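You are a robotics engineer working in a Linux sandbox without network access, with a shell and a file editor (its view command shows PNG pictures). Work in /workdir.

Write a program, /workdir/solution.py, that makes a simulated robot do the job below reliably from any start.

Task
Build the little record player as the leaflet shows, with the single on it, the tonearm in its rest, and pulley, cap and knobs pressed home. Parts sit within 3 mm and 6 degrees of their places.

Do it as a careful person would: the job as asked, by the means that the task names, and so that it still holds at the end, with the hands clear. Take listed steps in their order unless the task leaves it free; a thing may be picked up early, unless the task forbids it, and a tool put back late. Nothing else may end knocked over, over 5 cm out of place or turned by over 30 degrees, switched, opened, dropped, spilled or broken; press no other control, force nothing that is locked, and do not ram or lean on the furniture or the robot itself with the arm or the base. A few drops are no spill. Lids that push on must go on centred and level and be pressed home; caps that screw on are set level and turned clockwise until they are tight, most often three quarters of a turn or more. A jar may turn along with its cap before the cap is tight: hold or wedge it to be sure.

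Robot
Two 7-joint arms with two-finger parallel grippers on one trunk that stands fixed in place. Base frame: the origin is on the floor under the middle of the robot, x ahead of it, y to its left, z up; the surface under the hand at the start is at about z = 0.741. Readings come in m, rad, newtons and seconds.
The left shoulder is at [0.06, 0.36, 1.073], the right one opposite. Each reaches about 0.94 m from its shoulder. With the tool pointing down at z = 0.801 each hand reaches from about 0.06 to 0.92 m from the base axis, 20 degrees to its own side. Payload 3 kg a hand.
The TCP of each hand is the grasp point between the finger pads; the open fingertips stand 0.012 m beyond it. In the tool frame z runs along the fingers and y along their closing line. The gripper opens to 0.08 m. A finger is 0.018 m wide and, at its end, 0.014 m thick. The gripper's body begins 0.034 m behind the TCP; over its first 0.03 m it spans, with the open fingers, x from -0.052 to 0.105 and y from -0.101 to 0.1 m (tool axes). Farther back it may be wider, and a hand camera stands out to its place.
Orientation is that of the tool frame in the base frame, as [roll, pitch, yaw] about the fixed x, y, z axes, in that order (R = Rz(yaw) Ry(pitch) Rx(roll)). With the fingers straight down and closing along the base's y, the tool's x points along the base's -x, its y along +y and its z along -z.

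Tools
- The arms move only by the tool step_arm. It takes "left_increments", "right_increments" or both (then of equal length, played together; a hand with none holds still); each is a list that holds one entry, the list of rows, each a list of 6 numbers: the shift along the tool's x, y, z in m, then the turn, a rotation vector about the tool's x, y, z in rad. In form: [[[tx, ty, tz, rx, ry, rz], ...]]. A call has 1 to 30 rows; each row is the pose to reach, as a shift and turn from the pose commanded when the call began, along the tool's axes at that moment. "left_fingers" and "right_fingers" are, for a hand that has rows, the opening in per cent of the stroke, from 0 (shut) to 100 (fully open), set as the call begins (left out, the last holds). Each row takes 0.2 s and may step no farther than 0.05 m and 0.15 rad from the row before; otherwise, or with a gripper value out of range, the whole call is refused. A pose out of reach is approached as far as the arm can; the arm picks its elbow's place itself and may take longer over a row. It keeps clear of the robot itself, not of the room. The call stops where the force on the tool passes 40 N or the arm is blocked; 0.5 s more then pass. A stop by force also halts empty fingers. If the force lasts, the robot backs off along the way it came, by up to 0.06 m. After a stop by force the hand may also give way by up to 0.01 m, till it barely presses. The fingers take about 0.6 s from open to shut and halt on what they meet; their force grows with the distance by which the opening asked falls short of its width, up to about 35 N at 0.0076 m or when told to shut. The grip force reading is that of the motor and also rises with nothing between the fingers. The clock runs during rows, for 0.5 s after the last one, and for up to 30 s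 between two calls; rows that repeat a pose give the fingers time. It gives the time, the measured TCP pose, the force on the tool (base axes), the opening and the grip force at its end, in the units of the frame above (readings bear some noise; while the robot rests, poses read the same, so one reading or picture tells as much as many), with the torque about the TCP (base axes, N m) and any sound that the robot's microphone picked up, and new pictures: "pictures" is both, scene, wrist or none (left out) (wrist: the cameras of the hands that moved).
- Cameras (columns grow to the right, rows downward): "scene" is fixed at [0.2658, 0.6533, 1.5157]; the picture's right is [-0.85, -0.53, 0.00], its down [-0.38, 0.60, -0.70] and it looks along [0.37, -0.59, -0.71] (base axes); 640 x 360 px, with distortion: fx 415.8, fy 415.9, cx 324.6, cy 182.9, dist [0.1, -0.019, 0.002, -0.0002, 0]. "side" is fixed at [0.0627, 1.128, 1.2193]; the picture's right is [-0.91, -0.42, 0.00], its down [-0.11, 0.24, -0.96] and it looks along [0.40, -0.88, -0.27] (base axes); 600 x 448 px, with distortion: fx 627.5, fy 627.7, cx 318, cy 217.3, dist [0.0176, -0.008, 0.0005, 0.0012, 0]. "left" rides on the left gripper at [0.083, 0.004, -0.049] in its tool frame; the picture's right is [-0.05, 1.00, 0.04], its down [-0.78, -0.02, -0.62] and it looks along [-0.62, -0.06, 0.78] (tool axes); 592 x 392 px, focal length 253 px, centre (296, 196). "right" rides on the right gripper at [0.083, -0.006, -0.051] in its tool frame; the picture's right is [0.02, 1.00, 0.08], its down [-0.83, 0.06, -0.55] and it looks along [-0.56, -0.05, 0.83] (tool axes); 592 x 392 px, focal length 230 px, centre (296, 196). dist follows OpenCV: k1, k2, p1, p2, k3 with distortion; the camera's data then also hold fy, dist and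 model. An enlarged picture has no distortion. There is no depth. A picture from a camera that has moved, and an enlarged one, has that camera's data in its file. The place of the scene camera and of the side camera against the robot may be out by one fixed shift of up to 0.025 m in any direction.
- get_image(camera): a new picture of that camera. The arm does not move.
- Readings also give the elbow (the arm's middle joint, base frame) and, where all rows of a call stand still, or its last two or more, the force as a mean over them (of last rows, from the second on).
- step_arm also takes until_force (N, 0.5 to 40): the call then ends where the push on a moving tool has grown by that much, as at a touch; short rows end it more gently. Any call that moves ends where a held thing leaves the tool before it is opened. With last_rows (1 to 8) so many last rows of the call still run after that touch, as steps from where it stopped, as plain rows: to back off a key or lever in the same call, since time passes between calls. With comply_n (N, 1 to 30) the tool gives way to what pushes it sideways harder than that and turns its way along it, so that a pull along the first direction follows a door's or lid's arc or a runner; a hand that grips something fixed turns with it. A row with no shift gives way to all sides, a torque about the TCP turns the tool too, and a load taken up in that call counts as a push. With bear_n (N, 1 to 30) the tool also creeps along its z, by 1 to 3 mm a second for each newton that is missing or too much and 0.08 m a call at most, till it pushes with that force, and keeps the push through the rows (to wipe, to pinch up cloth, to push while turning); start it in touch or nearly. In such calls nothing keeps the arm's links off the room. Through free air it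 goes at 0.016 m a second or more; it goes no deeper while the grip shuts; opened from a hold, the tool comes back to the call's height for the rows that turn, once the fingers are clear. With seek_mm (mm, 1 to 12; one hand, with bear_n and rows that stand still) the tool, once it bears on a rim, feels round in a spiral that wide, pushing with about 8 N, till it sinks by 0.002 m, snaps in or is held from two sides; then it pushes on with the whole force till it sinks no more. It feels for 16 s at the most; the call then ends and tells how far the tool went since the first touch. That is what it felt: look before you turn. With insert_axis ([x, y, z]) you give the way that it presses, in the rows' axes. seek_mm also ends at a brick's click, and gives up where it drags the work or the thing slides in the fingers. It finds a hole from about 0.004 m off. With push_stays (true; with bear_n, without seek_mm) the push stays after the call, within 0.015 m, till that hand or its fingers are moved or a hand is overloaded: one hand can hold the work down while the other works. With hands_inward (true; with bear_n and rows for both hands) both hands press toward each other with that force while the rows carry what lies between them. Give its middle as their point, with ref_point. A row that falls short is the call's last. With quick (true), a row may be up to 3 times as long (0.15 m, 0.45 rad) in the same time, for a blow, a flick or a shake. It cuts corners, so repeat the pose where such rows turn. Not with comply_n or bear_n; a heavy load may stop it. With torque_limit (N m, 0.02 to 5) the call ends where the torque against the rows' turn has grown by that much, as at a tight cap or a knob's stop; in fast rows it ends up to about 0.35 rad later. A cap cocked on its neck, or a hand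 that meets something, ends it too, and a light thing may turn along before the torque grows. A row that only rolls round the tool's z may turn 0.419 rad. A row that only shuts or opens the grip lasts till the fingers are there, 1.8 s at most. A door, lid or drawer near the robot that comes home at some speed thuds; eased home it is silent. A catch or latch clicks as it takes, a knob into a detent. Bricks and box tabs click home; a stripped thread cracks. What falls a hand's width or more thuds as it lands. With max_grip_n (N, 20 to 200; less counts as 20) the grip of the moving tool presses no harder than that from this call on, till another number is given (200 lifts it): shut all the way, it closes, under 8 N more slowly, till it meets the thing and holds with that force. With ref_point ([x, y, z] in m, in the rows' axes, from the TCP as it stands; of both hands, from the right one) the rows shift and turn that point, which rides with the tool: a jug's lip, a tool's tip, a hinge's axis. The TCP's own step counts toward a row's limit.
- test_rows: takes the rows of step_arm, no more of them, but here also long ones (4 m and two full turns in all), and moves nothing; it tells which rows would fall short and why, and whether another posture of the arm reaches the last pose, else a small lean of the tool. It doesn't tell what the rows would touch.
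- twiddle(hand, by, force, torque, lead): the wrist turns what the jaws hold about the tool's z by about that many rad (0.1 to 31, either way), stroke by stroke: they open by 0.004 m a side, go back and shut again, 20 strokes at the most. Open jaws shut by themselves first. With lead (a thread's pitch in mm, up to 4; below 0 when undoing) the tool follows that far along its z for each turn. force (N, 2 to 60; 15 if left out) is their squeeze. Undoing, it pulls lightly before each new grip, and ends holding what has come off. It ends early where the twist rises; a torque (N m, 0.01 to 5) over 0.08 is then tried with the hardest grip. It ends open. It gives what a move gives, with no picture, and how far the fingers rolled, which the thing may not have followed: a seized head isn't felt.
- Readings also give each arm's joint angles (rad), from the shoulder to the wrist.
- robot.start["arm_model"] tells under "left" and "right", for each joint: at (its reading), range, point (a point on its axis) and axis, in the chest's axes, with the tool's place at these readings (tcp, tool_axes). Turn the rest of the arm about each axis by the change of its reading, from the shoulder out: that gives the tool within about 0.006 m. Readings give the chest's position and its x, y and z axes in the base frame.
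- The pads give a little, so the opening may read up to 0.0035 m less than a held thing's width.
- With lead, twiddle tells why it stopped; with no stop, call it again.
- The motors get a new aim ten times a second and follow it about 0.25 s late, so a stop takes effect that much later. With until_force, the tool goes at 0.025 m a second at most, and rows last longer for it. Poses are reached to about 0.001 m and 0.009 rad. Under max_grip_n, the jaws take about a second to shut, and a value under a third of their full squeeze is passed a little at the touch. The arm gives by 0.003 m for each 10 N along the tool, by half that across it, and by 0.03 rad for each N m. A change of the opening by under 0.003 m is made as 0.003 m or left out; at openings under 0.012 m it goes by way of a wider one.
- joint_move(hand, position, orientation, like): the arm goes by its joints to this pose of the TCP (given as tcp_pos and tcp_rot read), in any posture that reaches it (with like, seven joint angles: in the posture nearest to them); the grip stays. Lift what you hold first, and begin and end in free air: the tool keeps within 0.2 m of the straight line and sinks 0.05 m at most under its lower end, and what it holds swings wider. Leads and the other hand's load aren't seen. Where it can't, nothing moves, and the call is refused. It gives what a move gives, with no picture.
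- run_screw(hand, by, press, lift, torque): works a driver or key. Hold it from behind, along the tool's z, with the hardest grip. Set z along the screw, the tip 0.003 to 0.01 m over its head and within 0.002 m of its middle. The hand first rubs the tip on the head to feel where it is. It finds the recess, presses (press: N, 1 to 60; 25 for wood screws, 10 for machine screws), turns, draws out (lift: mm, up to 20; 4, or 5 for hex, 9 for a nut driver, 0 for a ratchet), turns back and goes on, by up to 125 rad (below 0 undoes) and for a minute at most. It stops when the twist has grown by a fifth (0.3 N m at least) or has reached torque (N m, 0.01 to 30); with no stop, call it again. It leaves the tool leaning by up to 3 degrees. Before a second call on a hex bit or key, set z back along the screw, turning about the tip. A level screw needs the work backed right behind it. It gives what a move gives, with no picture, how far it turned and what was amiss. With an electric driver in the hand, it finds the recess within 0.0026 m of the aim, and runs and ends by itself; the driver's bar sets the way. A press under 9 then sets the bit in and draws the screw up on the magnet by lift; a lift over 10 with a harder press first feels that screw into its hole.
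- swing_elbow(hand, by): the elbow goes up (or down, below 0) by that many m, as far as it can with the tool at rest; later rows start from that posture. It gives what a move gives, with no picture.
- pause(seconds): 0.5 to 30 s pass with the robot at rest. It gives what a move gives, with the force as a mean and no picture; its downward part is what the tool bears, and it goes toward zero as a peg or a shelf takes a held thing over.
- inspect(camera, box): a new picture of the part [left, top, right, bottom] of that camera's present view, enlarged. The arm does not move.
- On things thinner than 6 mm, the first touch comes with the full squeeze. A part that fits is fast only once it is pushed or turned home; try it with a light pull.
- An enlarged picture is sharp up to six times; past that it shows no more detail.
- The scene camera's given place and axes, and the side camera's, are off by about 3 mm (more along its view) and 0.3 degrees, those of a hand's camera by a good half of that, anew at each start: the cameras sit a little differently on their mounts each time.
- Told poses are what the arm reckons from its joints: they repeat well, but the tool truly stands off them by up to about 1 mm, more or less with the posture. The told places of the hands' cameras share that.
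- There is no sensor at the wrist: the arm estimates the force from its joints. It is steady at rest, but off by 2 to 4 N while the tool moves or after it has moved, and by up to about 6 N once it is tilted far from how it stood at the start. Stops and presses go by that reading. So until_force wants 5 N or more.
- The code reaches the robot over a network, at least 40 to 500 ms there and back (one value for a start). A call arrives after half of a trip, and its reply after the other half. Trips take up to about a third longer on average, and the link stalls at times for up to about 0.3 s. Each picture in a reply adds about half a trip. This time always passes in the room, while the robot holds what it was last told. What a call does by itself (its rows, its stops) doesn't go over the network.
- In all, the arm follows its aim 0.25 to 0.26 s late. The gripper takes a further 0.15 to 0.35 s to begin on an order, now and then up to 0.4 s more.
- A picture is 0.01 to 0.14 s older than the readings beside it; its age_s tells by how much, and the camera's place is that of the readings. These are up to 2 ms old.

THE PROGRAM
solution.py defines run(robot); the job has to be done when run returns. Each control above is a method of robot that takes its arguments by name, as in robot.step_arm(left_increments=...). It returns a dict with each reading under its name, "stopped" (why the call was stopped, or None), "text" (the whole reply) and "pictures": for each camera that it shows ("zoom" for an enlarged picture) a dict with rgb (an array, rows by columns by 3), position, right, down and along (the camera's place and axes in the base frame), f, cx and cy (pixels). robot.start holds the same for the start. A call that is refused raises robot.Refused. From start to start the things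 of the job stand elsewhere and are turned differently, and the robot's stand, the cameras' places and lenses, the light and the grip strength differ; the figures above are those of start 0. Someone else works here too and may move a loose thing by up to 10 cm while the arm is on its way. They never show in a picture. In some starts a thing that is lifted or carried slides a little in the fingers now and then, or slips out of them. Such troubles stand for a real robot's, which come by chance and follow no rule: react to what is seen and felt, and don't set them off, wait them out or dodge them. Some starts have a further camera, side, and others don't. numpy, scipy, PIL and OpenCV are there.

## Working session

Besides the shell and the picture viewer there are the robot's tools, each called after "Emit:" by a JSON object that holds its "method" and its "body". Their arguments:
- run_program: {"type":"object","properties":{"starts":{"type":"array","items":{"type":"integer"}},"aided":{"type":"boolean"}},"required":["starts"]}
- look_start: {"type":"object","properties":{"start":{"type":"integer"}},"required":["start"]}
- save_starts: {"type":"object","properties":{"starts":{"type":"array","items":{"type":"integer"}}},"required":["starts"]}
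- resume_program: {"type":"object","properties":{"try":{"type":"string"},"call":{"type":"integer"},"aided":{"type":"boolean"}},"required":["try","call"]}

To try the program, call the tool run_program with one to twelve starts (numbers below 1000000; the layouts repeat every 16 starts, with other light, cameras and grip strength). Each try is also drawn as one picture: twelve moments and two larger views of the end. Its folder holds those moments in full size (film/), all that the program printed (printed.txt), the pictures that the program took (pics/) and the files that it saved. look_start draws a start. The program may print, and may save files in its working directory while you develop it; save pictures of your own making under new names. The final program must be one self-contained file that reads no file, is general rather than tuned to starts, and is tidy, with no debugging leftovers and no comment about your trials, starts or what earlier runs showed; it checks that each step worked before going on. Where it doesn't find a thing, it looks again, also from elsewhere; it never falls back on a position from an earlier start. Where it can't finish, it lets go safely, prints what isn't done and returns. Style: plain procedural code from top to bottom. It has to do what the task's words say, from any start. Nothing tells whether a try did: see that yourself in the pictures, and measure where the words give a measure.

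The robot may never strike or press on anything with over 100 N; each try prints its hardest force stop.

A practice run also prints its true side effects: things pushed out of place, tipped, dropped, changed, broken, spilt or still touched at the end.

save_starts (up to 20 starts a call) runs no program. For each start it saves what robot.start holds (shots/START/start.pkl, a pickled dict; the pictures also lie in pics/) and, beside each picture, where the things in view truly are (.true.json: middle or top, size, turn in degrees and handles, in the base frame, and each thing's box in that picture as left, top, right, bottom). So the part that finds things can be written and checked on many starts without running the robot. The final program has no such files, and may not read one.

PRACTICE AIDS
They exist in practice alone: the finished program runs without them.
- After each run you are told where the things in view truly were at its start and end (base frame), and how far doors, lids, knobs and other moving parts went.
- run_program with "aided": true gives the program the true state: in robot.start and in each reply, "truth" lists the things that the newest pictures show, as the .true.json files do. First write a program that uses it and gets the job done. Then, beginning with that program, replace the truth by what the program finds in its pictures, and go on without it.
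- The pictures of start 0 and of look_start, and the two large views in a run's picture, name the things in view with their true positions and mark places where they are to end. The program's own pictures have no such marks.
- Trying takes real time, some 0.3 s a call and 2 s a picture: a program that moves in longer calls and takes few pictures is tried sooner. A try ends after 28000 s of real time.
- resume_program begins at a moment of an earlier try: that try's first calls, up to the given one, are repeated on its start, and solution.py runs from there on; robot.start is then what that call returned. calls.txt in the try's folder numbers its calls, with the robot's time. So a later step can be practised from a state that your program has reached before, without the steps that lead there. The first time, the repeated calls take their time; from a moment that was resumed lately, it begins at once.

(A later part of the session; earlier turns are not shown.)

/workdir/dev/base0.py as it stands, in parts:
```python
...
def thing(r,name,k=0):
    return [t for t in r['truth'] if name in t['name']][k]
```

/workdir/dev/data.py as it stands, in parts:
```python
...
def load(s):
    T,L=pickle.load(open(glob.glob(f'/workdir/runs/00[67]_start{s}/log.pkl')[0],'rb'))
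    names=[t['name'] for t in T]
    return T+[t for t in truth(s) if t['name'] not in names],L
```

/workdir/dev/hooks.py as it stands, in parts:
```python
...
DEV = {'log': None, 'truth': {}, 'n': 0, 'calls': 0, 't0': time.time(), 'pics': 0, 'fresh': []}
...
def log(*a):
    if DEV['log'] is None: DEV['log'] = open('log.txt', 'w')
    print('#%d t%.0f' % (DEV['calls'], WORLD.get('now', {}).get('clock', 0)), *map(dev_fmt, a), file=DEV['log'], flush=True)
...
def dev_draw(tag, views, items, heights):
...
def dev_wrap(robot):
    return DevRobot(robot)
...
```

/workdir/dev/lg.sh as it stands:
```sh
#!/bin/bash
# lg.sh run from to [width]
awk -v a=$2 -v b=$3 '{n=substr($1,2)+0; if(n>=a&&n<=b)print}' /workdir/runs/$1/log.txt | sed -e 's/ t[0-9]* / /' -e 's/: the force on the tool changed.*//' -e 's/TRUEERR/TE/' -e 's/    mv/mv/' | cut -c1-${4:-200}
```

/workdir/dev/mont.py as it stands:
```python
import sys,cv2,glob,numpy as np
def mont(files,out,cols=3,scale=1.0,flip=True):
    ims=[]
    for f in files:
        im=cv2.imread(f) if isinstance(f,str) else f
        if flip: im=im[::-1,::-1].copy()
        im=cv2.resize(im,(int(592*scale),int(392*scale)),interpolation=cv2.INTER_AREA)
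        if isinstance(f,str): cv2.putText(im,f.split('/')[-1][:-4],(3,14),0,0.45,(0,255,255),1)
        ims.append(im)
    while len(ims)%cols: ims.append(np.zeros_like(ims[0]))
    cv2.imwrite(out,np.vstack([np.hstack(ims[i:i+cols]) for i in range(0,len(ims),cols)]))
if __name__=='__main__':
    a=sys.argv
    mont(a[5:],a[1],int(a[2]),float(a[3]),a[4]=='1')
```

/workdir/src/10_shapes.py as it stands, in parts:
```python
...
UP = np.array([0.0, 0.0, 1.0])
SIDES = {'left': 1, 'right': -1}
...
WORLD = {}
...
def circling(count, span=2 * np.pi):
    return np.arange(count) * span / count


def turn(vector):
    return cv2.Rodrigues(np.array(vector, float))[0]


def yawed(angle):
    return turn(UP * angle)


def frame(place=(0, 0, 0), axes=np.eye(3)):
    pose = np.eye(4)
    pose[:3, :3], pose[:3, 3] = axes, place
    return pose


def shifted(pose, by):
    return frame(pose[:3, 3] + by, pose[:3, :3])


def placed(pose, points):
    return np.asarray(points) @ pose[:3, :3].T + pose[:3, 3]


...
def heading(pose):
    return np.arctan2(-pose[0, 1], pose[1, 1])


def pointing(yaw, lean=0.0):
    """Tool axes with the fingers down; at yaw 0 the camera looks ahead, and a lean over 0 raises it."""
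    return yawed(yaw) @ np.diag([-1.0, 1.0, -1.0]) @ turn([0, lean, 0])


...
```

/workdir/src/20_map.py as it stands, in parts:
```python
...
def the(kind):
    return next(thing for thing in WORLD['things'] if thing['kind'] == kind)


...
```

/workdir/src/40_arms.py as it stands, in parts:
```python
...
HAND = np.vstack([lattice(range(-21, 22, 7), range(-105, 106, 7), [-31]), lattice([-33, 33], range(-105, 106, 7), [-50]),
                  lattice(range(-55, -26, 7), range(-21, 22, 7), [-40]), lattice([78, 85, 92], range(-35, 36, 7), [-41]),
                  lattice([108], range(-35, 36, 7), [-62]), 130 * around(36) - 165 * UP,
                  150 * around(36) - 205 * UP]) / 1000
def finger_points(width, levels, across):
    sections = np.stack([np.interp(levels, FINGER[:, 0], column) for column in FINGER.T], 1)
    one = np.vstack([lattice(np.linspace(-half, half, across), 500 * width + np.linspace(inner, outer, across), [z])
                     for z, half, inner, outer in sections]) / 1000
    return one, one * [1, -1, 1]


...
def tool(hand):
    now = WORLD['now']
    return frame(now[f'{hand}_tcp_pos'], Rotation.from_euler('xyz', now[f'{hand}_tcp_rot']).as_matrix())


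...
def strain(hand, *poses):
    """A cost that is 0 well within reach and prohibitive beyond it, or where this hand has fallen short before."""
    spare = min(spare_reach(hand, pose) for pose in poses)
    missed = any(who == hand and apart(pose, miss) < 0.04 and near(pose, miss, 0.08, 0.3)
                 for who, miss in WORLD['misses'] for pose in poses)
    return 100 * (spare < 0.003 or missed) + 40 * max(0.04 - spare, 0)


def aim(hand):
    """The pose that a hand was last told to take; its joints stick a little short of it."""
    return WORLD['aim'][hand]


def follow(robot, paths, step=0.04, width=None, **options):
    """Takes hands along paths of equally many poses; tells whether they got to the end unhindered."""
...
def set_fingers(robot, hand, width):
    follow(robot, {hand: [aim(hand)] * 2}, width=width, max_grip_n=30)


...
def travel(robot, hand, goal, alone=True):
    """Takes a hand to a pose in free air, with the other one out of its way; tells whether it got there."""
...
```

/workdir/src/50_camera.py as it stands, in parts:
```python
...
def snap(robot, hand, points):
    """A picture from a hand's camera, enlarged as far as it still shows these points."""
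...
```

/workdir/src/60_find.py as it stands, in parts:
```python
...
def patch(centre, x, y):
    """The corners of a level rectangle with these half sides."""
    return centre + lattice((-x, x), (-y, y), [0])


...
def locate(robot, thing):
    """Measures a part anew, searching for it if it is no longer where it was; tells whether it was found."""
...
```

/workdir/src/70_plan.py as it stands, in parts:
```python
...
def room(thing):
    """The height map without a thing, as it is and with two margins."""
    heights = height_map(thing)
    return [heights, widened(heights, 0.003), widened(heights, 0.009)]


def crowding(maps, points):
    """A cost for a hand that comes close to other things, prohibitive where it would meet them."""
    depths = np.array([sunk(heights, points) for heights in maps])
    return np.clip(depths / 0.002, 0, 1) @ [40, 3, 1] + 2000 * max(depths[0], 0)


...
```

Emit:
{"method": "run_program", "body": {"starts": [16,19,21,23,25,26,27,12,29,30,31], "aided": true}}

```text
start 16: the program ran to its end; ended at 1358 s after 584 calls; force stops 0; side effects: none; picture: runs/014_start16/film.png
truly, at the start (base frame, m): record player plinth middle [0.624, -0.043, 0.797], turned -90.0 degrees; idler wheel middle [0.466, 0.268, 0.755], turned 49.0 degrees; white bearing ring middle [0.456, 0.204, 0.754], turned -23.0 degrees; spoked platter middle [0.644, 0.223, 0.758], turned 167.0 degrees; yellow single adaptor middle [0.47, 0.152, 0.757], turned -76.0 degrees; vinyl single middle [0.642, -0.3, 0.785], turned -104.0 degrees; arm pillar middle [0.441, -0.213, 0.765], turned -116.0 degrees; red arm rest middle [0.417, -0.446, 0.76], turned -120.0 degrees; tonearm middle [0.471, -0.009, 0.773], turned -180.0 degrees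; brass counterweight middle [0.484, 0.308, 0.757], turned -11.0 degrees; motor pulley middle [0.588, -0.38, 0.757], turned 40.0 degrees; steel pivot cap middle [0.589, -0.223, 0.758], turned -4.0 degrees; cream knob middle [0.422, -0.276, 0.749], turned 144.0 degrees; cream knob middle [0.453, -0.373, 0.758], turned -7.0 degrees; record player project board middle [0.589, -0.029, 0.765], turned -90.0 degrees; record player leaflet middle [0.907, 0.164, 0.878], turned -98.0 degrees
truly, at the end (base frame, m): record player plinth middle [0.624, -0.043, 0.797], turned -90.0 degrees; idler wheel middle [0.692, -0.072, 0.806], turned 124.0 degrees; white bearing ring middle [0.624, -0.006, 0.797], turned -35.0 degrees; spoked platter middle [0.624, -0.005, 0.808], turned 165.0 degrees; yellow single adaptor middle [0.624, -0.005, 0.822], turned -78.0 degrees; vinyl single middle [0.624, -0.005, 0.817], turned -104.0 degrees; arm pillar middle [0.686, -0.142, 0.807], turned -117.0 degrees; red arm rest middle [0.601, -0.143, 0.812], turned -90.0 degrees; tonearm middle [0.633, -0.147, 0.831], turned -90.0 degrees; brass counterweight middle [0.717, -0.142, 0.837], turned -10.0 degrees; motor pulley middle [0.695, -0.094, 0.806], turned 86.0 degrees; steel pivot cap middle [0.686, -0.142, 0.842], turned -19.0 degrees; cream knob middle [0.543, 0.07, 0.804], turned 123.0 degrees; cream knob middle [0.544, -0.092, 0.804], turned 48.0 degrees
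JUDGE all tight
calls 584 pics 198 real 1720 cpu 126
The record player is built.

start 19: the program ran to its end; ended at 1065 s after 487 calls; force stops 0; side effects: wj amp nut1 tipped; picture: runs/014_start19/film.png
truly, at the start (base frame, m): record player plinth middle [0.641, 0.001, 0.802], turned -105.0 degrees; idler wheel middle [0.546, 0.286, 0.758], turned -37.0 degrees; white bearing ring middle [0.722, 0.35, 0.757], turned -9.0 degrees; spoked platter middle [0.716, 0.235, 0.761], turned -87.0 degrees; yellow single adaptor middle [0.536, 0.206, 0.76], turned -128.0 degrees; vinyl single middle [0.637, -0.296, 0.789], turned 102.0 degrees; arm pillar middle [0.595, -0.441, 0.754], turned 172.0 degrees; red arm rest middle [0.456, -0.102, 0.773], turned 109.0 degrees; tonearm middle [0.495, 0.026, 0.777], turned 174.0 degrees; brass counterweight middle [0.443, -0.285, 0.76], turned -72.0 degrees; motor pulley middle [0.585, 0.348, 0.76], turned -152.0 degrees; steel pivot cap middle [0.508, -0.208, 0.761], turned 178.0 degrees; cream knob middle [0.516, -0.167, 0.761], turned 145.0 degrees; cream knob middle [0.43, -0.322, 0.761], turned 136.0 degrees; record player project board middle [0.614, -0.007, 0.769], turned -96.0 degrees
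truly, at the end (base frame, m): record player plinth middle [0.641, 0.001, 0.802], turned -105.0 degrees; idler wheel middle [0.701, -0.046, 0.811], turned -67.0 degrees; white bearing ring middle [0.651, 0.039, 0.801], turned -9.0 degrees; spoked platter middle [0.651, 0.039, 0.813], turned -90.0 degrees; yellow single adaptor middle [0.651, 0.038, 0.827], turned -128.0 degrees; vinyl single middle [0.634, -0.294, 0.789], turned 107.0 degrees; arm pillar middle [0.595, -0.441, 0.754], turned 172.0 degrees; red arm rest middle [0.456, -0.102, 0.773], turned 109.0 degrees; tonearm middle [0.495, 0.026, 0.777], turned 174.0 degrees; brass counterweight middle [0.443, -0.285, 0.76], turned -72.0 degrees; motor pulley middle [0.698, -0.069, 0.811], turned 102.0 degrees; steel pivot cap middle [0.508, -0.208, 0.761], turned 178.0 degrees; cream knob middle [0.516, -0.167, 0.761], turned 145.0 degrees; cream knob middle [0.43, -0.322, 0.761], turned 136.0 degrees
JUDGE single [326 69.6 -34.3] t0 y0; rest [44.6 -128 -45.4] t0 y34.0; pillar [336 6.1 -59.5] t90 y0; tonearm [-94 -157 -61.4] t0 y-81.0; cap [134 -138 -88.9] t0 y0; weight [225 -214 -84.2] t0 y0; knob [312 6.6 -47.8] t0 y0; knob [144 6.6 -47.8] t0 y0
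calls 487 pics 161 real 1711 cpu 136
Not done, these parts are not in their seats: single, rest, pillar, tonearm, cap, weight, knob, knob.

start 21: the program ran to its end; ended at 1157 s after 477 calls; force stops 0; side effects: none; picture: runs/014_start21/film.png
truly, at the start (base frame, m): record player plinth middle [0.623, -0.198, 0.799], turned -103.0 degrees; idler wheel middle [0.511, 0.19, 0.756], turned -27.0 degrees; white bearing ring middle [0.574, 0.058, 0.755], turned 167.0 degrees; spoked platter middle [0.704, 0.137, 0.759], turned 52.0 degrees; yellow single adaptor middle [0.471, 0.025, 0.757], turned 136.0 degrees; vinyl single middle [0.604, -0.449, 0.786], turned -91.0 degrees; arm pillar middle [0.384, -0.356, 0.756], turned -13.0 degrees; red arm rest middle [0.384, -0.42, 0.761], turned -42.0 degrees; tonearm middle [0.462, -0.135, 0.774], turned 175.0 degrees; brass counterweight middle [0.378, -0.505, 0.748], turned -140.0 degrees; motor pulley middle [0.479, 0.208, 0.758], turned -91.0 degrees; steel pivot cap middle [0.417, -0.48, 0.759], turned 148.0 degrees; cream knob middle [0.526, -0.574, 0.749], turned 145.0 degrees; cream knob middle [0.41, -0.45, 0.759], turned 164.0 degrees; record player project board middle [0.58, -0.166, 0.766], turned -95.0 degrees
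truly, at the end (base frame, m): record player plinth middle [0.623, -0.198, 0.799], turned -103.0 degrees; idler wheel middle [0.683, -0.243, 0.808], turned 50.0 degrees; white bearing ring middle [0.632, -0.161, 0.798], turned -175.0 degrees; spoked platter middle [0.632, -0.161, 0.809], turned 48.0 degrees; yellow single adaptor middle [0.632, -0.161, 0.823], turned 139.0 degrees; vinyl single middle [0.631, -0.468, 0.784], turned -94.0 degrees; arm pillar middle [0.384, -0.356, 0.756], turned -13.0 degrees; red arm rest middle [0.384, -0.42, 0.761], turned -42.0 degrees; tonearm middle [0.462, -0.135, 0.774], turned 175.0 degrees; brass counterweight middle [0.378, -0.505, 0.748], turned -140.0 degrees; motor pulley middle [0.681, -0.265, 0.807], turned -135.0 degrees; steel pivot cap middle [0.417, -0.48, 0.759], turned 148.0 degrees; cream knob middle [0.526, -0.574, 0.749], turned 145.0 degrees; cream knob middle [0.41, -0.45, 0.759], turned 164.0 degrees; folded purple t-shirt middle [0.691, 0.728, 0.771], turned -94.0 degrees
JUDGE single [300 68.5 -35.2] t23 y0; rest [169 -159 -53.4] t0 y61.0; pillar [106 -260 -53.6] t0 y0; tonearm [-131 -180 -60] t0 y-82.0; cap [220 -200 -86.4] t0 y0; weight [253 -264 -91.8] t0 y0; knob [409 -68.3 -45.9] t0 y0; knob [243 -68.3 -45.9] t0 y0
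calls 477 pics 155 real 1389 cpu 136
Not done, these parts are not in their seats: single, rest, pillar, tonearm, cap, weight, knob, knob.

start 23: the program ran to its end; ended at 1050 s after 551 calls; force stops 0; side effects: none; picture: runs/014_start23/film.png
truly, at the start (base frame, m): record player plinth middle [0.62, 0.08, 0.787], turned -101.0 degrees; idler wheel middle [0.533, 0.351, 0.746], turned 115.0 degrees; white bearing ring middle [0.517, 0.426, 0.745], turned 20.0 degrees; spoked platter middle [0.679, 0.304, 0.749], turned 175.0 degrees; yellow single adaptor middle [0.48, 0.249, 0.747], turned -95.0 degrees; vinyl single middle [0.631, -0.211, 0.775], turned 74.0 degrees; arm pillar middle [0.72, -0.181, 0.755], turned 78.0 degrees; red arm rest middle [0.421, -0.069, 0.751], turned -162.0 degrees; tonearm middle [0.476, 0.084, 0.763], turned 177.0 degrees; brass counterweight middle [0.495, -0.114, 0.748], turned -123.0 degrees; motor pulley middle [0.657, -0.11, 0.748], turned -118.0 degrees; steel pivot cap middle [0.545, 0.399, 0.749], turned -22.0 degrees; cream knob middle [0.564, -0.118, 0.749], turned -78.0 degrees; cream knob middle [0.484, -0.178, 0.749], turned 92.0 degrees; record player project board middle [0.591, 0.059, 0.756], turned -93.0 degrees; duster middle [0.756, -0.502, 0.747], its own corners [[0.699, -0.48, 0.744], [0.702, -0.562, 0.732], [0.839, -0.439, 0.732], [0.789, -0.366, 0.734]], 32% lying open
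truly, at the end (base frame, m): record player plinth middle [0.621, 0.08, 0.787], turned -101.0 degrees; idler wheel middle [0.68, 0.039, 0.796], turned 89.0 degrees; white bearing ring middle [0.628, 0.117, 0.787], turned 9.0 degrees; spoked platter middle [0.627, 0.117, 0.798], turned 169.0 degrees; yellow single adaptor middle [0.628, 0.117, 0.811], turned -106.0 degrees; vinyl single middle [0.627, 0.118, 0.806], turned 74.0 degrees; arm pillar middle [0.662, -0.027, 0.797], turned 81.0 degrees; red arm rest middle [0.58, -0.011, 0.802], turned -101.0 degrees; tonearm middle [0.61, -0.021, 0.82], turned -101.0 degrees; brass counterweight middle [0.692, -0.034, 0.827], turned -120.0 degrees; motor pulley middle [0.679, 0.018, 0.796], turned 52.0 degrees; steel pivot cap middle [0.662, -0.027, 0.832], turned -19.0 degrees; cream knob middle [0.563, 0.205, 0.793], turned -150.0 degrees; cream knob middle [0.533, 0.048, 0.793], turned 141.0 degrees
JUDGE all tight
calls 551 pics 192 real 1393 cpu 117
The record player is built.

start 25: the program ran to its end; ended at 1112 s after 559 calls; force stops 0; side effects: none; picture: runs/014_start25/film.png
truly, at the start (base frame, m): record player plinth middle [0.638, 0.038, 0.798], turned -95.0 degrees; idler wheel middle [0.494, 0.302, 0.756], turned 17.0 degrees; white bearing ring middle [0.429, 0.215, 0.755], turned 147.0 degrees; spoked platter middle [0.629, 0.303, 0.759], turned -136.0 degrees; yellow single adaptor middle [0.482, 0.164, 0.758], turned 17.0 degrees; vinyl single middle [0.689, -0.246, 0.785], turned 113.0 degrees; arm pillar middle [0.548, -0.353, 0.765], turned 43.0 degrees; red arm rest middle [0.495, -0.255, 0.77], turned -87.0 degrees; tonearm middle [0.485, 0.022, 0.774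], turned -173.0 degrees; brass counterweight middle [0.645, -0.396, 0.749], turned 50.0 degrees; motor pulley middle [0.645, 0.196, 0.758], turned -148.0 degrees; steel pivot cap middle [0.482, -0.327, 0.75], turned 66.0 degrees; cream knob middle [0.482, -0.116, 0.759], turned 95.0 degrees; cream knob middle [0.596, -0.212, 0.759], turned -126.0 degrees; record player project board middle [0.604, 0.017, 0.766], turned -83.0 degrees; record player leaflet middle [0.921, 0.161, 0.88], turned -96.0 degrees
truly, at the end (base frame, m): record player plinth middle [0.638, 0.038, 0.798], turned -95.0 degrees; idler wheel middle [0.702, 0.002, 0.807], turned -19.0 degrees; white bearing ring middle [0.642, 0.075, 0.797], turned 141.0 degrees; spoked platter middle [0.642, 0.075, 0.808], turned -140.0 degrees; yellow single adaptor middle [0.642, 0.075, 0.822], turned 12.0 degrees; vinyl single middle [0.641, 0.075, 0.817], turned 113.0 degrees; arm pillar middle [0.69, -0.066, 0.807], turned 54.0 degrees; red arm rest middle [0.606, -0.058, 0.812], turned -95.0 degrees; tonearm middle [0.637, -0.066, 0.831], turned -95.0 degrees; brass counterweight middle [0.721, -0.068, 0.837], turned 76.0 degrees; motor pulley middle [0.703, -0.02, 0.806], turned 59.0 degrees; steel pivot cap middle [0.69, -0.066, 0.842], turned 75.0 degrees; cream knob middle [0.569, 0.157, 0.804], turned 76.0 degrees; cream knob middle [0.554, -0.003, 0.804], turned -72.0 degrees; purple band t-shirt middle [0.717, 0.629, 0.786], its own corners (two of the hem, then the upper outer ends) [[0.587, 0.614, 0.747], [0.722, 0.655, 0.744], [0.63, 0.496, 0.743], [0.631, 0.684, 0.743]], the middle of its top edge [0.848, 0.616, 0.747], 13% lying open
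JUDGE all tight
calls 559 pics 192 real 1499 cpu 119
The record player is built.

start 26: the program ran to its end; ended at 1369 s after 650 calls; force stops 0; side effects: none; picture: runs/014_start26/film.png
truly, at the start (base frame, m): record player plinth middle [0.538, -0.177, 0.796], turned -108.0 degrees; idler wheel middle [0.387, 0.218, 0.753], turned 64.0 degrees; white bearing ring middle [0.406, 0.071, 0.753], turned 14.0 degrees; spoked platter middle [0.539, 0.101, 0.757], turned 90.0 degrees; yellow single adaptor middle [0.429, 0.012, 0.756], turned 95.0 degrees; vinyl single middle [0.536, -0.434, 0.783], turned -94.0 degrees; arm pillar middle [0.376, -0.519, 0.764], turned -162.0 degrees; red arm rest middle [0.317, -0.334, 0.759], turned -134.0 degrees; tonearm middle [0.394, -0.128, 0.772], turned 174.0 degrees; brass counterweight middle [0.416, -0.565, 0.747], turned 22.0 degrees; motor pulley middle [0.44, 0.218, 0.756], turned 30.0 degrees; steel pivot cap middle [0.622, -0.405, 0.757], turned -57.0 degrees; cream knob middle [0.44, -0.436, 0.757], turned 114.0 degrees; cream knob middle [0.472, -0.551, 0.752], turned -44.0 degrees; record player project board middle [0.509, -0.159, 0.764], turned -96.0 degrees
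truly, at the end (base frame, m): record player plinth middle [0.538, -0.177, 0.796], turned -108.0 degrees; idler wheel middle [0.592, -0.225, 0.805], turned -35.0 degrees; white bearing ring middle [0.55, -0.141, 0.796], turned 11.0 degrees; spoked platter middle [0.55, -0.141, 0.807], turned 87.0 degrees; yellow single adaptor middle [0.55, -0.141, 0.82], turned 91.0 degrees; vinyl single middle [0.55, -0.14, 0.815], turned -94.0 degrees; arm pillar middle [0.565, -0.289, 0.806], turned -150.0 degrees; red arm rest middle [0.485, -0.263, 0.811], turned -109.0 degrees; tonearm middle [0.514, -0.277, 0.829], turned -109.0 degrees; brass counterweight middle [0.594, -0.299, 0.836], turned 79.0 degrees; motor pulley middle [0.588, -0.247, 0.805], turned -45.0 degrees; steel pivot cap middle [0.565, -0.289, 0.841], turned -61.0 degrees; cream knob middle [0.497, -0.045, 0.802], turned 81.0 degrees; cream knob middle [0.447, -0.197, 0.802], turned -69.0 degrees; folded purple t-shirt middle [0.623, 0.734, 0.77], turned -94.0 degrees; folded purple t-shirt middle [0.628, 0.727, 0.749], turned -97.0 degrees
JUDGE all tight
calls 650 pics 225 real 1694 cpu 151
The record player is built.

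start 27: the program ran to its end; ended at 1037 s after 564 calls; force stops 0; side effects: none; picture: runs/014_start27/film.png
truly, at the start (base frame, m): record player plinth middle [0.655, -0.022, 0.791], turned -93.0 degrees; idler wheel middle [0.477, 0.074, 0.747], turned 57.0 degrees; white bearing ring middle [0.477, 0.123, 0.746], turned 20.0 degrees; spoked platter middle [0.665, 0.296, 0.75], turned 88.0 degrees; yellow single adaptor middle [0.533, 0.167, 0.748], turned -82.0 degrees; vinyl single middle [0.678, -0.304, 0.777], turned 87.0 degrees; arm pillar middle [0.482, -0.115, 0.757], turned 68.0 degrees; red arm rest middle [0.448, -0.283, 0.752], turned -158.0 degrees; tonearm middle [0.511, 0.019, 0.764], turned -13.0 degrees; brass counterweight middle [0.573, -0.238, 0.749], turned -139.0 degrees; motor pulley middle [0.495, 0.268, 0.749], turned -39.0 degrees; steel pivot cap middle [0.522, -0.309, 0.75], turned 55.0 degrees; cream knob middle [0.475, -0.176, 0.75], turned -30.0 degrees; cream knob middle [0.77, -0.219, 0.75], turned 139.0 degrees; record player project board middle [0.629, -0.019, 0.757], turned -91.0 degrees; record player leaflet middle [0.947, 0.167, 0.866], turned -95.0 degrees
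truly, at the end (base frame, m): record player plinth middle [0.654, -0.022, 0.791], turned -93.0 degrees; idler wheel middle [0.723, -0.057, 0.8], turned 170.0 degrees; white bearing ring middle [0.656, 0.017, 0.79], turned 17.0 degrees; spoked platter middle [0.656, 0.017, 0.802], turned 87.0 degrees; yellow single adaptor middle [0.656, 0.018, 0.816], turned -86.0 degrees; vinyl single middle [0.656, 0.018, 0.811], turned 86.0 degrees; arm pillar middle [0.713, -0.129, 0.801], turned 66.0 degrees; red arm rest middle [0.624, -0.124, 0.806], turned -93.0 degrees; tonearm middle [0.657, -0.131, 0.825], turned -93.0 degrees; brass counterweight middle [0.745, -0.131, 0.832], turned -177.0 degrees; motor pulley middle [0.724, -0.08, 0.8], turned 27.0 degrees; steel pivot cap middle [0.712, -0.129, 0.838], turned 53.0 degrees; cream knob middle [0.576, 0.101, 0.797], turned -49.0 degrees; cream knob middle [0.567, -0.069, 0.797], turned 135.0 degrees
JUDGE tonearm [-0.2 -0.5 -2.3] t0 y0.0
calls 564 pics 197 real 1435 cpu 127
The record player is built.

start 12: the program ran to its end; ended at 1430 s after 707 calls; force stops 0; side effects: none; picture: runs/014_start12/film.png
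truly, at the start (base frame, m): record player plinth middle [0.572, -0.044, 0.799], turned -94.0 degrees; idler wheel middle [0.406, 0.168, 0.755], turned 75.0 degrees; white bearing ring middle [0.467, 0.327, 0.754], turned 132.0 degrees; spoked platter middle [0.609, 0.223, 0.758], turned -160.0 degrees; yellow single adaptor middle [0.437, 0.107, 0.757], turned 122.0 degrees; vinyl single middle [0.55, -0.354, 0.786], turned 76.0 degrees; arm pillar middle [0.337, -0.442, 0.765], turned 126.0 degrees; red arm rest middle [0.433, -0.286, 0.77], turned -23.0 degrees; tonearm middle [0.4, -0.037, 0.774], turned 175.0 degrees; brass counterweight middle [0.55, -0.247, 0.757], turned -122.0 degrees; motor pulley middle [0.4, 0.258, 0.757], turned 108.0 degrees; steel pivot cap middle [0.353, -0.343, 0.758], turned 65.0 degrees; cream knob middle [0.386, -0.272, 0.758], turned 142.0 degrees; cream knob middle [0.329, -0.233, 0.748], turned -159.0 degrees; record player project board middle [0.521, -0.068, 0.765], turned -95.0 degrees; duster middle [0.65, -0.639, 0.756], its own corners [[0.595, -0.614, 0.753], [0.594, -0.696, 0.741], [0.736, -0.581, 0.741], [0.69, -0.505, 0.743]], 32% lying open
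truly, at the end (base frame, m): record player plinth middle [0.572, -0.044, 0.799], turned -94.0 degrees; idler wheel middle [0.64, -0.08, 0.808], turned 144.0 degrees; white bearing ring middle [0.575, -0.006, 0.798], turned 129.0 degrees; spoked platter middle [0.575, -0.005, 0.81], turned -168.0 degrees; yellow single adaptor middle [0.575, -0.005, 0.824], turned 119.0 degrees; vinyl single middle [0.576, -0.006, 0.819], turned 74.0 degrees; arm pillar middle [0.629, -0.151, 0.809], turned 123.0 degrees; red arm rest middle [0.541, -0.145, 0.814], turned 86.0 degrees; tonearm middle [0.574, -0.152, 0.833], turned -94.0 degrees; brass counterweight middle [0.662, -0.154, 0.84], turned -69.0 degrees; motor pulley middle [0.642, -0.102, 0.808], turned -91.0 degrees; steel pivot cap middle [0.629, -0.151, 0.846], turned 75.0 degrees; cream knob middle [0.485, -0.09, 0.805], turned -177.0 degrees; cream knob middle [0.496, 0.079, 0.805], turned -178.0 degrees; duster middle [0.65, -0.639, 0.756], its own corners [[0.595, -0.614, 0.753], [0.594, -0.696, 0.741], [0.736, -0.581, 0.741], [0.69, -0.505, 0.743]], 32% lying open
JUDGE all tight
calls 707 pics 238 real 1980 cpu 169
The record player is built.

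start 29: the program ran to its end; ended at 726 s after 325 calls; force stops 0; side effects: none; picture: runs/014_start29/film.png
truly, at the start (base frame, m): record player plinth middle [0.737, 0.017, 0.802], turned -88.0 degrees; idler wheel middle [0.66, 0.233, 0.757], turned 91.0 degrees; white bearing ring middle [0.556, 0.245, 0.756], turned 47.0 degrees; spoked platter middle [0.775, 0.329, 0.76], turned 79.0 degrees; yellow single adaptor middle [0.551, 0.157, 0.759], turned -16.0 degrees; vinyl single middle [0.75, -0.3, 0.788], turned -109.0 degrees; arm pillar middle [0.656, -0.191, 0.767], turned 89.0 degrees; red arm rest middle [0.531, -0.046, 0.772], turned 34.0 degrees; tonearm middle [0.564, 0.006, 0.776], turned -178.0 degrees; brass counterweight middle [0.65, -0.299, 0.759], turned -75.0 degrees; motor pulley middle [0.643, 0.287, 0.759], turned -138.0 degrees; steel pivot cap middle [0.546, -0.232, 0.76], turned -147.0 degrees; cream knob middle [0.84, -0.242, 0.76], turned -69.0 degrees; cream knob middle [0.69, -0.375, 0.76], turned 71.0 degrees; record player project board middle [0.689, -0.011, 0.768], turned -88.0 degrees
truly, at the end (base frame, m): record player plinth middle [0.737, 0.017, 0.802], turned -88.0 degrees; idler wheel middle [0.81, -0.012, 0.811], turned 93.0 degrees; white bearing ring middle [0.736, 0.057, 0.801], turned 49.0 degrees; spoked platter middle [0.735, 0.057, 0.813], turned 76.0 degrees; yellow single adaptor middle [0.735, 0.057, 0.828], turned -14.0 degrees; vinyl single middle [0.751, -0.3, 0.788], turned -109.0 degrees; arm pillar middle [0.656, -0.191, 0.767], turned 89.0 degrees; red arm rest middle [0.531, -0.046, 0.772], turned 34.0 degrees; tonearm middle [0.564, 0.006, 0.776], turned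 -178.0 degrees; brass counterweight middle [0.65, -0.299, 0.759], turned -75.0 degrees; motor pulley middle [0.813, -0.034, 0.811], turned 118.0 degrees; steel pivot cap middle [0.546, -0.232, 0.76], turned -147.0 degrees; cream knob middle [0.84, -0.242, 0.76], turned -69.0 degrees; cream knob middle [0.69, -0.375, 0.76], turned 71.0 degrees
JUDGE single [357 2.9 -35.2] t0 y0; rest [-49.9 -183 -46.1] t0 y-58.0; pillar [99.4 -154 -46.1] t0 y0; tonearm [-106 -183 -62.7] t0 y-90.0; cap [136 -265 -90.5] t0 y0; weight [207 -197 -85.7] t0 y0; knob [383 180 -48.3] t0 y0; knob [210 180 -48.3] t0 y0
calls 325 pics 118 real 953 cpu 130
Not done, these parts are not in their seats: single, rest, pillar, tonearm, cap, weight, knob, knob.

start 30: the program ran to its end; ended at 1295 s after 580 calls; force stops 0; side effects: none; picture: runs/014_start30/film.png
truly, at the start (base frame, m): record player plinth middle [0.554, 0.066, 0.786], turned -80.0 degrees; idler wheel middle [0.357, 0.309, 0.745], turned -89.0 degrees; white bearing ring middle [0.593, 0.307, 0.744], turned 142.0 degrees; spoked platter middle [0.543, 0.426, 0.747], turned -56.0 degrees; yellow single adaptor middle [0.421, 0.212, 0.746], turned -175.0 degrees; vinyl single middle [0.587, -0.218, 0.774], turned -61.0 degrees; arm pillar middle [0.484, -0.314, 0.754], turned 5.0 degrees; red arm rest middle [0.345, 0.03, 0.749], turned 36.0 degrees; tonearm middle [0.403, 0.078, 0.761], turned -6.0 degrees; brass counterweight middle [0.674, -0.199, 0.746], turned -163.0 degrees; motor pulley middle [0.446, 0.289, 0.746], turned 52.0 degrees; steel pivot cap middle [0.393, -0.231, 0.747], turned 109.0 degrees; cream knob middle [0.396, -0.35, 0.743], turned 102.0 degrees; cream knob middle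 [0.45, -0.359, 0.738], turned -51.0 degrees; record player project board middle [0.518, 0.052, 0.754], turned -86.0 degrees; duster middle [0.73, -0.495, 0.746], its own corners [[0.671, -0.478, 0.743], [0.682, -0.559, 0.731], [0.806, -0.424, 0.731], [0.749, -0.356, 0.733]], 32% lying open
truly, at the end (base frame, m): record player plinth middle [0.554, 0.066, 0.786], turned -80.0 degrees; idler wheel middle [0.626, 0.049, 0.795], turned -19.0 degrees; white bearing ring middle [0.548, 0.103, 0.786], turned 138.0 degrees; spoked platter middle [0.548, 0.103, 0.797], turned -64.0 degrees; yellow single adaptor middle [0.548, 0.103, 0.811], turned -178.0 degrees; vinyl single middle [0.547, 0.103, 0.805], turned -60.0 degrees; arm pillar middle [0.632, -0.019, 0.796], turned 15.0 degrees; red arm rest middle [0.549, -0.035, 0.801], turned 101.0 degrees; tonearm middle [0.582, -0.034, 0.819], turned -79.0 degrees; brass counterweight middle [0.663, -0.013, 0.826], turned -124.0 degrees; motor pulley middle [0.632, 0.029, 0.795], turned 49.0 degrees; steel pivot cap middle [0.632, -0.02, 0.831], turned 119.0 degrees; cream knob middle [0.455, 0.162, 0.792], turned 155.0 degrees; cream knob middle [0.484, 0.004, 0.792], turned -55.0 degrees; purple band t-shirt middle [0.665, 0.658, 0.774], its own corners (two of the hem, then the upper outer ends) [[0.535, 0.65, 0.736], [0.671, 0.683, 0.732], [0.57, 0.529, 0.732], [0.582, 0.717, 0.732]], the middle of its top edge [0.795, 0.638, 0.735], 13% lying open
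JUDGE tonearm [-0 1.5 -2] t0 y1.0; weight [-2 1.2 -0.6] t0 y0
calls 580 pics 207 real 1822 cpu 140
The record player is built.

start 31: the program ran to its end; ended at 773 s after 325 calls; force stops 0; side effects: none; picture: runs/014_start31/film.png
truly, at the start (base frame, m): record player plinth middle [0.737, 0.064, 0.795], turned -101.0 degrees; idler wheel middle [0.571, 0.371, 0.751], turned -36.0 degrees; white bearing ring middle [0.546, 0.288, 0.75], turned -41.0 degrees; spoked platter middle [0.701, 0.367, 0.754], turned 112.0 degrees; yellow single adaptor middle [0.566, 0.205, 0.752], turned 10.0 degrees; vinyl single middle [0.774, -0.232, 0.781], turned 71.0 degrees; arm pillar middle [0.549, -0.311, 0.751], turned 28.0 degrees; red arm rest middle [0.574, -0.227, 0.766], turned 69.0 degrees; tonearm middle [0.583, 0.084, 0.769], turned -12.0 degrees; brass counterweight middle [0.556, -0.111, 0.753], turned 70.0 degrees; motor pulley middle [0.535, 0.135, 0.752], turned 83.0 degrees; steel pivot cap middle [0.656, -0.16, 0.754], turned -55.0 degrees; cream knob middle [0.643, -0.236, 0.754], turned -52.0 degrees; cream knob middle [0.698, -0.134, 0.754], turned 134.0 degrees; record player project board middle [0.699, 0.05, 0.761], turned -86.0 degrees
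truly, at the end (base frame, m): record player plinth middle [0.737, 0.064, 0.795], turned -101.0 degrees; idler wheel middle [0.8, 0.019, 0.804], turned -107.0 degrees; white bearing ring middle [0.745, 0.103, 0.794], turned -51.0 degrees; spoked platter middle [0.745, 0.103, 0.806], turned 108.0 degrees; yellow single adaptor middle [0.745, 0.103, 0.821], turned -1.0 degrees; vinyl single middle [0.774, -0.232, 0.781], turned 71.0 degrees; arm pillar middle [0.549, -0.311, 0.751], turned 28.0 degrees; red arm rest middle [0.574, -0.227, 0.766], turned 69.0 degrees; tonearm middle [0.583, 0.083, 0.769], turned -12.0 degrees; brass counterweight middle [0.556, -0.111, 0.753], turned 70.0 degrees; motor pulley middle [0.799, -0.003, 0.804], turned 77.0 degrees; steel pivot cap middle [0.656, -0.16, 0.754], turned -55.0 degrees; cream knob middle [0.643, -0.236, 0.754], turned -52.0 degrees; cream knob middle [0.698, -0.134, 0.754], turned 134.0 degrees
JUDGE single [323 92.8 -35.5] t0 y0; rest [212 -79.9 -45.5] t0 y-10.0; pillar [299 -178 -55.6] t0 y0; tonearm [-98.9 -164 -62.9] t7 y89.0; cap [131 -102 -89.6] t0 y0; weight [102 -242 -84.8] t0 y0; knob [321 84.9 -47.8] t0 y0; knob [150 84.9 -47.8] t0 y0
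calls 325 pics 120 real 957 cpu 127
Not done, these parts are not in their seats: single, rest, pillar, tonearm, cap, weight, knob, knob.
```

```bash
cd /workdir; for s in 29 31; do grep "rim holds" runs/014_start$s/log.txt | head -1 | cut -c1-170; done; for s in 19 21; do echo "-- $s"; a=$(grep -E "== single" runs/014_start$s/log.txt | head -1 | cut -d' ' -f1 | tr -d '#'); dev/lg.sh 014_start$s $a $((a+14)) 170 | sed 's/ q .*//' | sed -n '3p;8,30p'; done
```

```text
#288 t654 rim holds 64.2 60.7 <694.8 -226.9 789.8 y-52 t157.1> 0.06 0.0003 3.46 <806.3 -371.0 794.3 y128 t171.4> 0.06 -0.0003
#288 t664 rim holds 75.9 72.1 <747.9 -144.6 781.2 y-74 t154.2> 0.06 -0.0001 3.84 <796.8 -316.0 784.5 y106 t177.1> 0.076 0.0001
-- 19
#289 rim holds 2.45 1.06 <558.2 -253.3 791.4 y151 t168.5> 0.06 0.0004 1.39 <714.4 -338.6 791.9 y151 t177.1> 0.06 -0.0004
#294mv l <551.9 -249.4 851.4 y151 t168.5> err [-0.13 0.5 0.05] F [0.3 0.2 -0.2] w59.7 g0
#296 held [0.76] change [0.37 0.11 -0.15] [-0.23 -0.26 0] TE [-0.2 0.1 -0.4] tilt 0
#297mv l <552.4 -249.6 791.4 y151 t168.5> err [0.39 0.23 0.04] F [0.8 0.1 -0.1] w59.7 g0
#297mv r <720.1 -341.9 791.8 y151 t176.9> err [-0.08 0.08 -0.02] F [-0.1 0.4 2.5] w60.1 g0
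#298mv l <558.8 -254.8 790.6 y151 t168.7> err [-1.87 -0.31 -0.76] F [-4.2 3 -1.2] w59.7 g0
#298mv r <713.2 -338.6 792.4 y151 t177.1> err [1.63 -1.32 0.58] F [4.6 -1.8 -0.1] w60.1 g0
#299mv l <558.3 -255.0 799.6 y151 t168.8> err [-2.09 -0.46 -74] F [-5 3.6 -2.4] w59.7 g0 left hand out of reach, approached as far as the arm can: row 5 (row 5: the arm w
#299mv r <712.7 -338.2 805.8 y151 t177.1> err [0.89 -0.73 -69.2] F [4.6 -2.4 -1.4] w60.1 g1 left hand out of reach, approached as far as the arm can: row 5 (row 5: the ar
#301 held [0.22] change [3.83 2.9 -5.29] [-0 -0.01 -0] TE [4.3 3.9 66.2] tilt 2
#302mv l <560.9 -256.2 768.0 y151 t168.6> err [2.6 -1.2 48.6] F [0.6 0.3 0.1] w59.7 g0 stopped in row 16 (left hand)
#302mv r <711.1 -337.0 765.1 y151 t177.1> err [-1.6 1.2 39.5] F [-0.4 -0.7 0.9] w60.1 g0 stopped in row 16 (left hand)
#303mv l <553.6 -251.0 768.2 y151 t168.5> err [0.6 0.89 0.2] F [0.6 -0.6 -0.5] w59.7 g0
#303mv r <719.3 -342.1 765.6 y151 t177.1> err [0.3 -0.79 0.5] F [-2.1 -0.3 0.8] w60.1 g0
-- 21
#299 rim holds 12.2 7.56 <531.5 -390.5 786.9 y141 t139.9> 0.044 0.0001 4.63 <668.2 -500.8 791.5 y141 t171.4> 0.076 -0.0001
#304mv l <526.1 -385.8 847.3 y141 t139.9> err [0.09 0.25 0.28] F [0.1 1.6 -2.4] w44.1 g0
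#306 held [0.85] change [0.13 0.49 -0.18] [-0.17 -0.04 0] TE [-0.2 0.7 0.1] tilt 0
#307mv l <525.8 -386.1 787.7 y141 t139.9> err [-0.23 -0.08 0.64] F [0.9 2.9 -2] w44.1 g0
#307mv r <673.7 -505.2 790.9 y141 t171.3> err [0.1 0.03 -0.65] F [0.4 0.2 -0.1] w76.0 g0
#308mv l <533.2 -392.2 787.1 y141 t139.9> err [-0.42 -0.02 -0.06] F [-0.5 2.8 -2.1] w44.2 g0
#308mv r <666.1 -499.3 791.1 y141 t171.3> err [0.11 -0.23 -0.36] F [0.5 0.4 -0.5] w76.1 g0
#309mv l <533.5 -392.5 869.3 y141 t139.9> err [-0.06 -0.32 -0.14] F [-0.5 1.7 -1.3] w44.1 g0
#309mv r <666.1 -498.3 873.8 y141 t171.3> err [0.1 0.81 -0.15] F [-0.5 0.3 -0.3] w76.0 g0
#311 held [0.07] change [-2.2 -3.22 -5.54] [0.4 0.54 -0] TE [-3.5 -6 77.2] tilt 0
#312mv l <533.5 -391.8 790.3 y141 t139.9> err [-0.05 0.43 0.8] F [-2.5 1.6 0] w44.2 g0
#312mv r <666.8 -499.2 795.0 y141 t171.4> err [0.78 -0.21 1] F [2.4 -0.8 0.6] w76.1 g0
#313mv l <526.5 -386.1 789.2 y141 t139.9> err [-0.04 0.42 -0.42] F [-0.3 1.4 -3.1] w44.1 g0
#313mv r <672.5 -504.8 793.4 y141 t171.5> err [-0.64 -0.13 -0.75] F [0.6 0.8 0.1] w76.0 g0
```

```bash
cd /workdir; grep -E "^#(299|298) .*mv l" runs/014_start19/log.txt | cut -c100-700; grep -c "out of reach" runs/014_start*/log.txt | tr '\n' ' ' | sed 's/runs.014_start//g;s/.log.txt//g'; echo; grep -E "out of reach" runs/014_start19/log.txt | grep "mv l" | sed 's/.*out of reach, approached as far as the arm can://' | cut -c1-60,200-400 | head -5;  python - <<'EOF'
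import pickle
st=pickle.load(open('/workdir/shots/0/start.pkl','rb'))
import numpy as np
for h in ('left','right'):
    m=st['arm_model'][h]
    for k,v in m.items(): print(h,k,np.round(v,3).tolist())
EOF
```

```text
 q 0.9 1.1 -0.0 1.2 -0.1 0.7 -2.7
eft hand out of reach, approached as far as the arm can: row 5 (row 5: the arm would meet the other arm; short by 0.004 m and 0.0 rad) q 0.9 1.0 -0.0 1.2 -0.1 0.7 -2.7
12:8 16:0 19:18 21:2 23:0 25:0 26:0 27:0 29:2 30:0 31:4 
 row 5 (row 5: the arm would meet the other arm; short by 0.
 row 6 (row 6: the arm would meet the other arm; short by 0.
 row 8 (row 8: the arm would meet the other arm; short by 0.
 row 8 (row 8: the arm would meet the other arm; short by 0.
 row 9 (row 9: the arm would meet the other arm; short by 0.
left at [0.124, 0.174, 0.089, 1.807, -0.017, 1.162, 0.221]
left range [[-2.862, 2.862], [-1.728, 1.728], [-2.862, 2.862], [0.105, 3.037], [-2.862, 2.862], [-0.576, 3.124], [-3.648, 2.077]]
left point [[0.06, 0.36, 0.0], [0.06, 0.36, 0.0], [0.114, 0.353, 0.311], [0.194, 0.336, 0.297], [0.57, 0.254, 0.219], [0.57, 0.254, 0.219], [0.656, 0.235, 0.112]]
left axis [[0.0, 0.0, -1.0], [0.123, 0.992, 0.0], [-0.172, 0.021, -0.985], [0.209, 0.978, -0.015], [-0.895, 0.198, 0.399], [0.216, 0.976, -0.0], [0.002, -0.0, 1.0]]Traceback (most recent call last):
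  File "<stdin>", line 6, in <module>
    return _wrapfunc(a, 'round', decimals=decimals, out=out)
    return _wrapit(obj, method, *args, **kwds)
    result = getattr(arr, method)(*args, **kwds)
numpy._core._exceptions._UFuncOutputCastingError: Cannot cast ufunc 'multiply' output from dtype('float64') to dtype('bool') with casting rule 'same_kind'
```

```bash
cd /workdir; ls runs/014_start21 | grep id_single | tail -2; python dev/mont.py /tmp/m.png 3 0.8 1 $(ls runs/014_start21/*id_single* | tail -2) $(ls runs/014_start16/*held_pillar* | head -1); head -c 600 runs/014_start29/calls.txt; grep -E "^ *28[6-9]" runs/014_start29/calls.txt | cut -c1-100; cat dev/build.py
```

```text
o469_089_id_single0.jpg
o469_089_id_single1.jpg
1 3.5 s step_arm
2 5.9 s step_arm
3 6.2 s inspect
4 8.5 s step_arm
5 8.7 s inspect
6 16.0 s step_arm
7 21.4 s step_arm
8 21.6 s inspect
9 25.2 s step_arm
10 25.4 s inspect
11 31.5 s step_arm
12 31.7 s inspect
13 34.3 s step_arm
14 34.5 s inspect
15 38.3 s step_arm
16 38.5 s inspect
17 41.7 s step_arm
18 41.9 s inspect
19 48.7 s step_arm
20 50.5 s step_arm
21 56.4 s step_arm
22 56.6 s inspect
23 62.6 s step_arm
24 62.8 s inspect
25 65.2 s step_arm
26 65.4 s inspect
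27 69.2 s step_arm
28 69.4 s inspect
29 72.6 s step_arm
30 72.8 s inspect
31 79.9 s step_arm
32 81.8 s step_arm
33 86.3 s step_arm
286 651.8 s inspect
287 654.1 s step_arm
288 654.3 s inspect
289 659.0 s step_arm
import glob,sys
s=''.join(open(f).read() for f in sorted(glob.glob('/workdir/src/[0-9]*.py')))
if 'final' in sys.argv: s=''.join(l for l in s.splitlines(True) if not l.rstrip().endswith('#D'))
else:
    s+=open('/workdir/dev/hooks.py').read()
    for f in sys.argv[1:]: s+=open(f).read()
compile(s,'solution.py','exec')
open('/workdir/solution.py','w').write(s); print(len(s.splitlines()),'lines')
```

View /tmp/m.png

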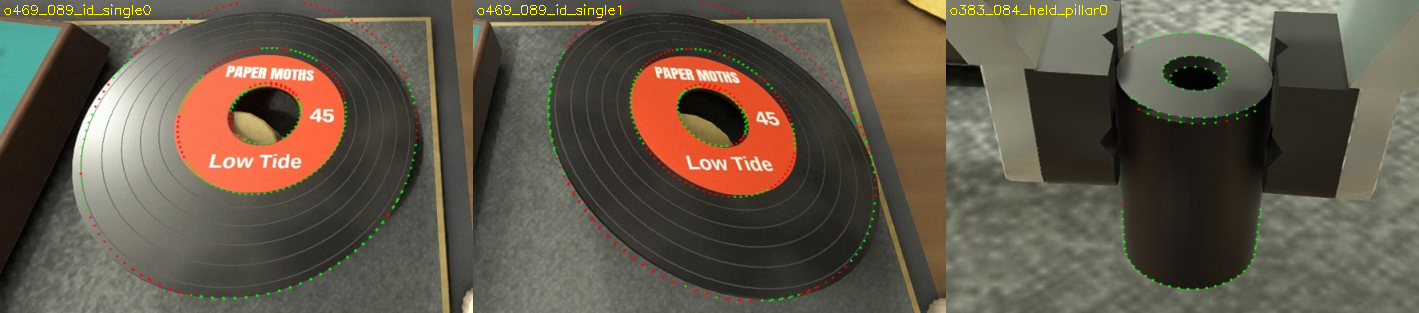

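```bash
cd /workdir; cat > dev/res.py <<'EOF'

def dev_restore(robot, run, call):
    recs = []
    with open(f'/workdir/runs/{run}/views.pkl', 'rb') as f:
        while True:
            try: r = pickle.load(f)
            except EOFError: break
            if r['call'] <= call: last = r
    WORLD.clear(); WORLD.update({k: last[k] for k in ('scale', 'table', 'things', 'camera', 'shoulder')})
    WORLD.update(misses=[], blanks=[], held=None, snapped=False, now=robot.pause(seconds=0.5))
    WORLD['aim'] = {h: tool(h) for h in SIDES}
    robot.start = {**robot.start, 'left_joint angles': [0.124, 0.175, 0.089, 1.808, -0.017, 1.162, 0.222], 'right_joint angles': [0.086, 0.007, 0.073, 2.089, 0.0, 1.044, 0.161]}
EOF
cat > dev/x_prise.py <<'EOF'

def prising(thing, angle, facing, width, rise, push, depth):
    s, out = WORLD['scale'], yawed(angle)[:, 1]
    slope = np.arcsin(rise / (117.4 * s))
    rim = thing['pose'][:3, 3] + out * (s * (117.4 * np.cos(slope) - 30) - push) + rise * UP
    drop = 6 * s + 0.001 + depth - rise
    roll = np.arcsin(drop / (width + 0.0145 * (drop < 0)))
    axes = yawed(angle) @ turn([-roll, 0, 0]) @ pointing(np.pi * (facing < 0))
    return frame(rim, axes) @ frame([0, -facing * width / 2, depth - 0.012])
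def show(robot, hand, th, tag):
    v = [snap(robot, hand, patch(th['pose'][:3, 3], 0.1, 0.1))]
    dev_draw(tag, v + [snap(robot, hand, patch(th['pose'][:3, 3] + 0.008 * UP, 0.028, 0.028))], [('single', frame())], None)
    t = [t for t in DEV['fresh'] if t['name'] in ('vinyl single', 'record player project board')]
    log(tag, *[(np.round((np.array(x['centre']) - th['pose'][:3, 3]) * 1000, 1).tolist(), x['tilt']) for x in t])
def run(robot):
    robot = dev_wrap(robot); dev_restore(robot, '014_start29', 288)
    th = the('single'); locate(robot, th); hand = 'right'; maps = room(th)
    width = 68.25 * WORLD['scale'] + 0.005; D = 0.014
    ways = []
    for angle in circling(24):
        for facing in (1, -1):
            ps = [prising(th, angle, facing, width, r, 0, D) for r in (0, 0.018, 0.036)]
            ways.append((strain(hand, *ps) + sum(crowding([m.copy() for m in maps], placed(p, HAND)) for p in ps) + crowding(maps, placed(ps[0], finger_points(width + 0.01, [12, 0, -12, -24], 4)[facing < 0])) + 0.1 * abs(heading(ps[0])), angle, facing))
    c, angle, facing = min(ways); log('way', c, np.degrees(angle), facing)
    P = lambda r, p: prising(th, angle, facing, width, r, p, D)
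    travel(robot, hand, shifted(P(0, -0.005), 0.04 * UP)); set_fingers(robot, hand, width)
    follow(robot, {hand: [P(0, -0.005)]}, step=0.006, until_force=9)
    follow(robot, {hand: [P(0, 0.006)]}, step=0.0005, until_force=5)
    push = (P(0, 0) - tool(hand))[:3, 3] @ yawed(angle)[:, 1]; log('push', push * 1000)
    show(robot, hand, th, 'touch')
    for a, b in ((0, 0.012), (0.012, 0.024), (0.024, 0.036)):
        follow(robot, {hand: [P(r, push + 0.001 + 0.12 * max(r - 0.01, 0)) for r in np.linspace(a, b, 7)]})
        show(robot, hand, th, 'rise')
    set_fingers(robot, hand, width - 0.012)
    show(robot, hand, th, 'shut')
    follow(robot, {hand: [shifted(aim(hand), 0.04 * UP)]}, step=0.004)
    show(robot, hand, th, 'up')
EOF
python dev/build.py dev/res.py dev/x_prise.py
```

```text
1673 lines
```

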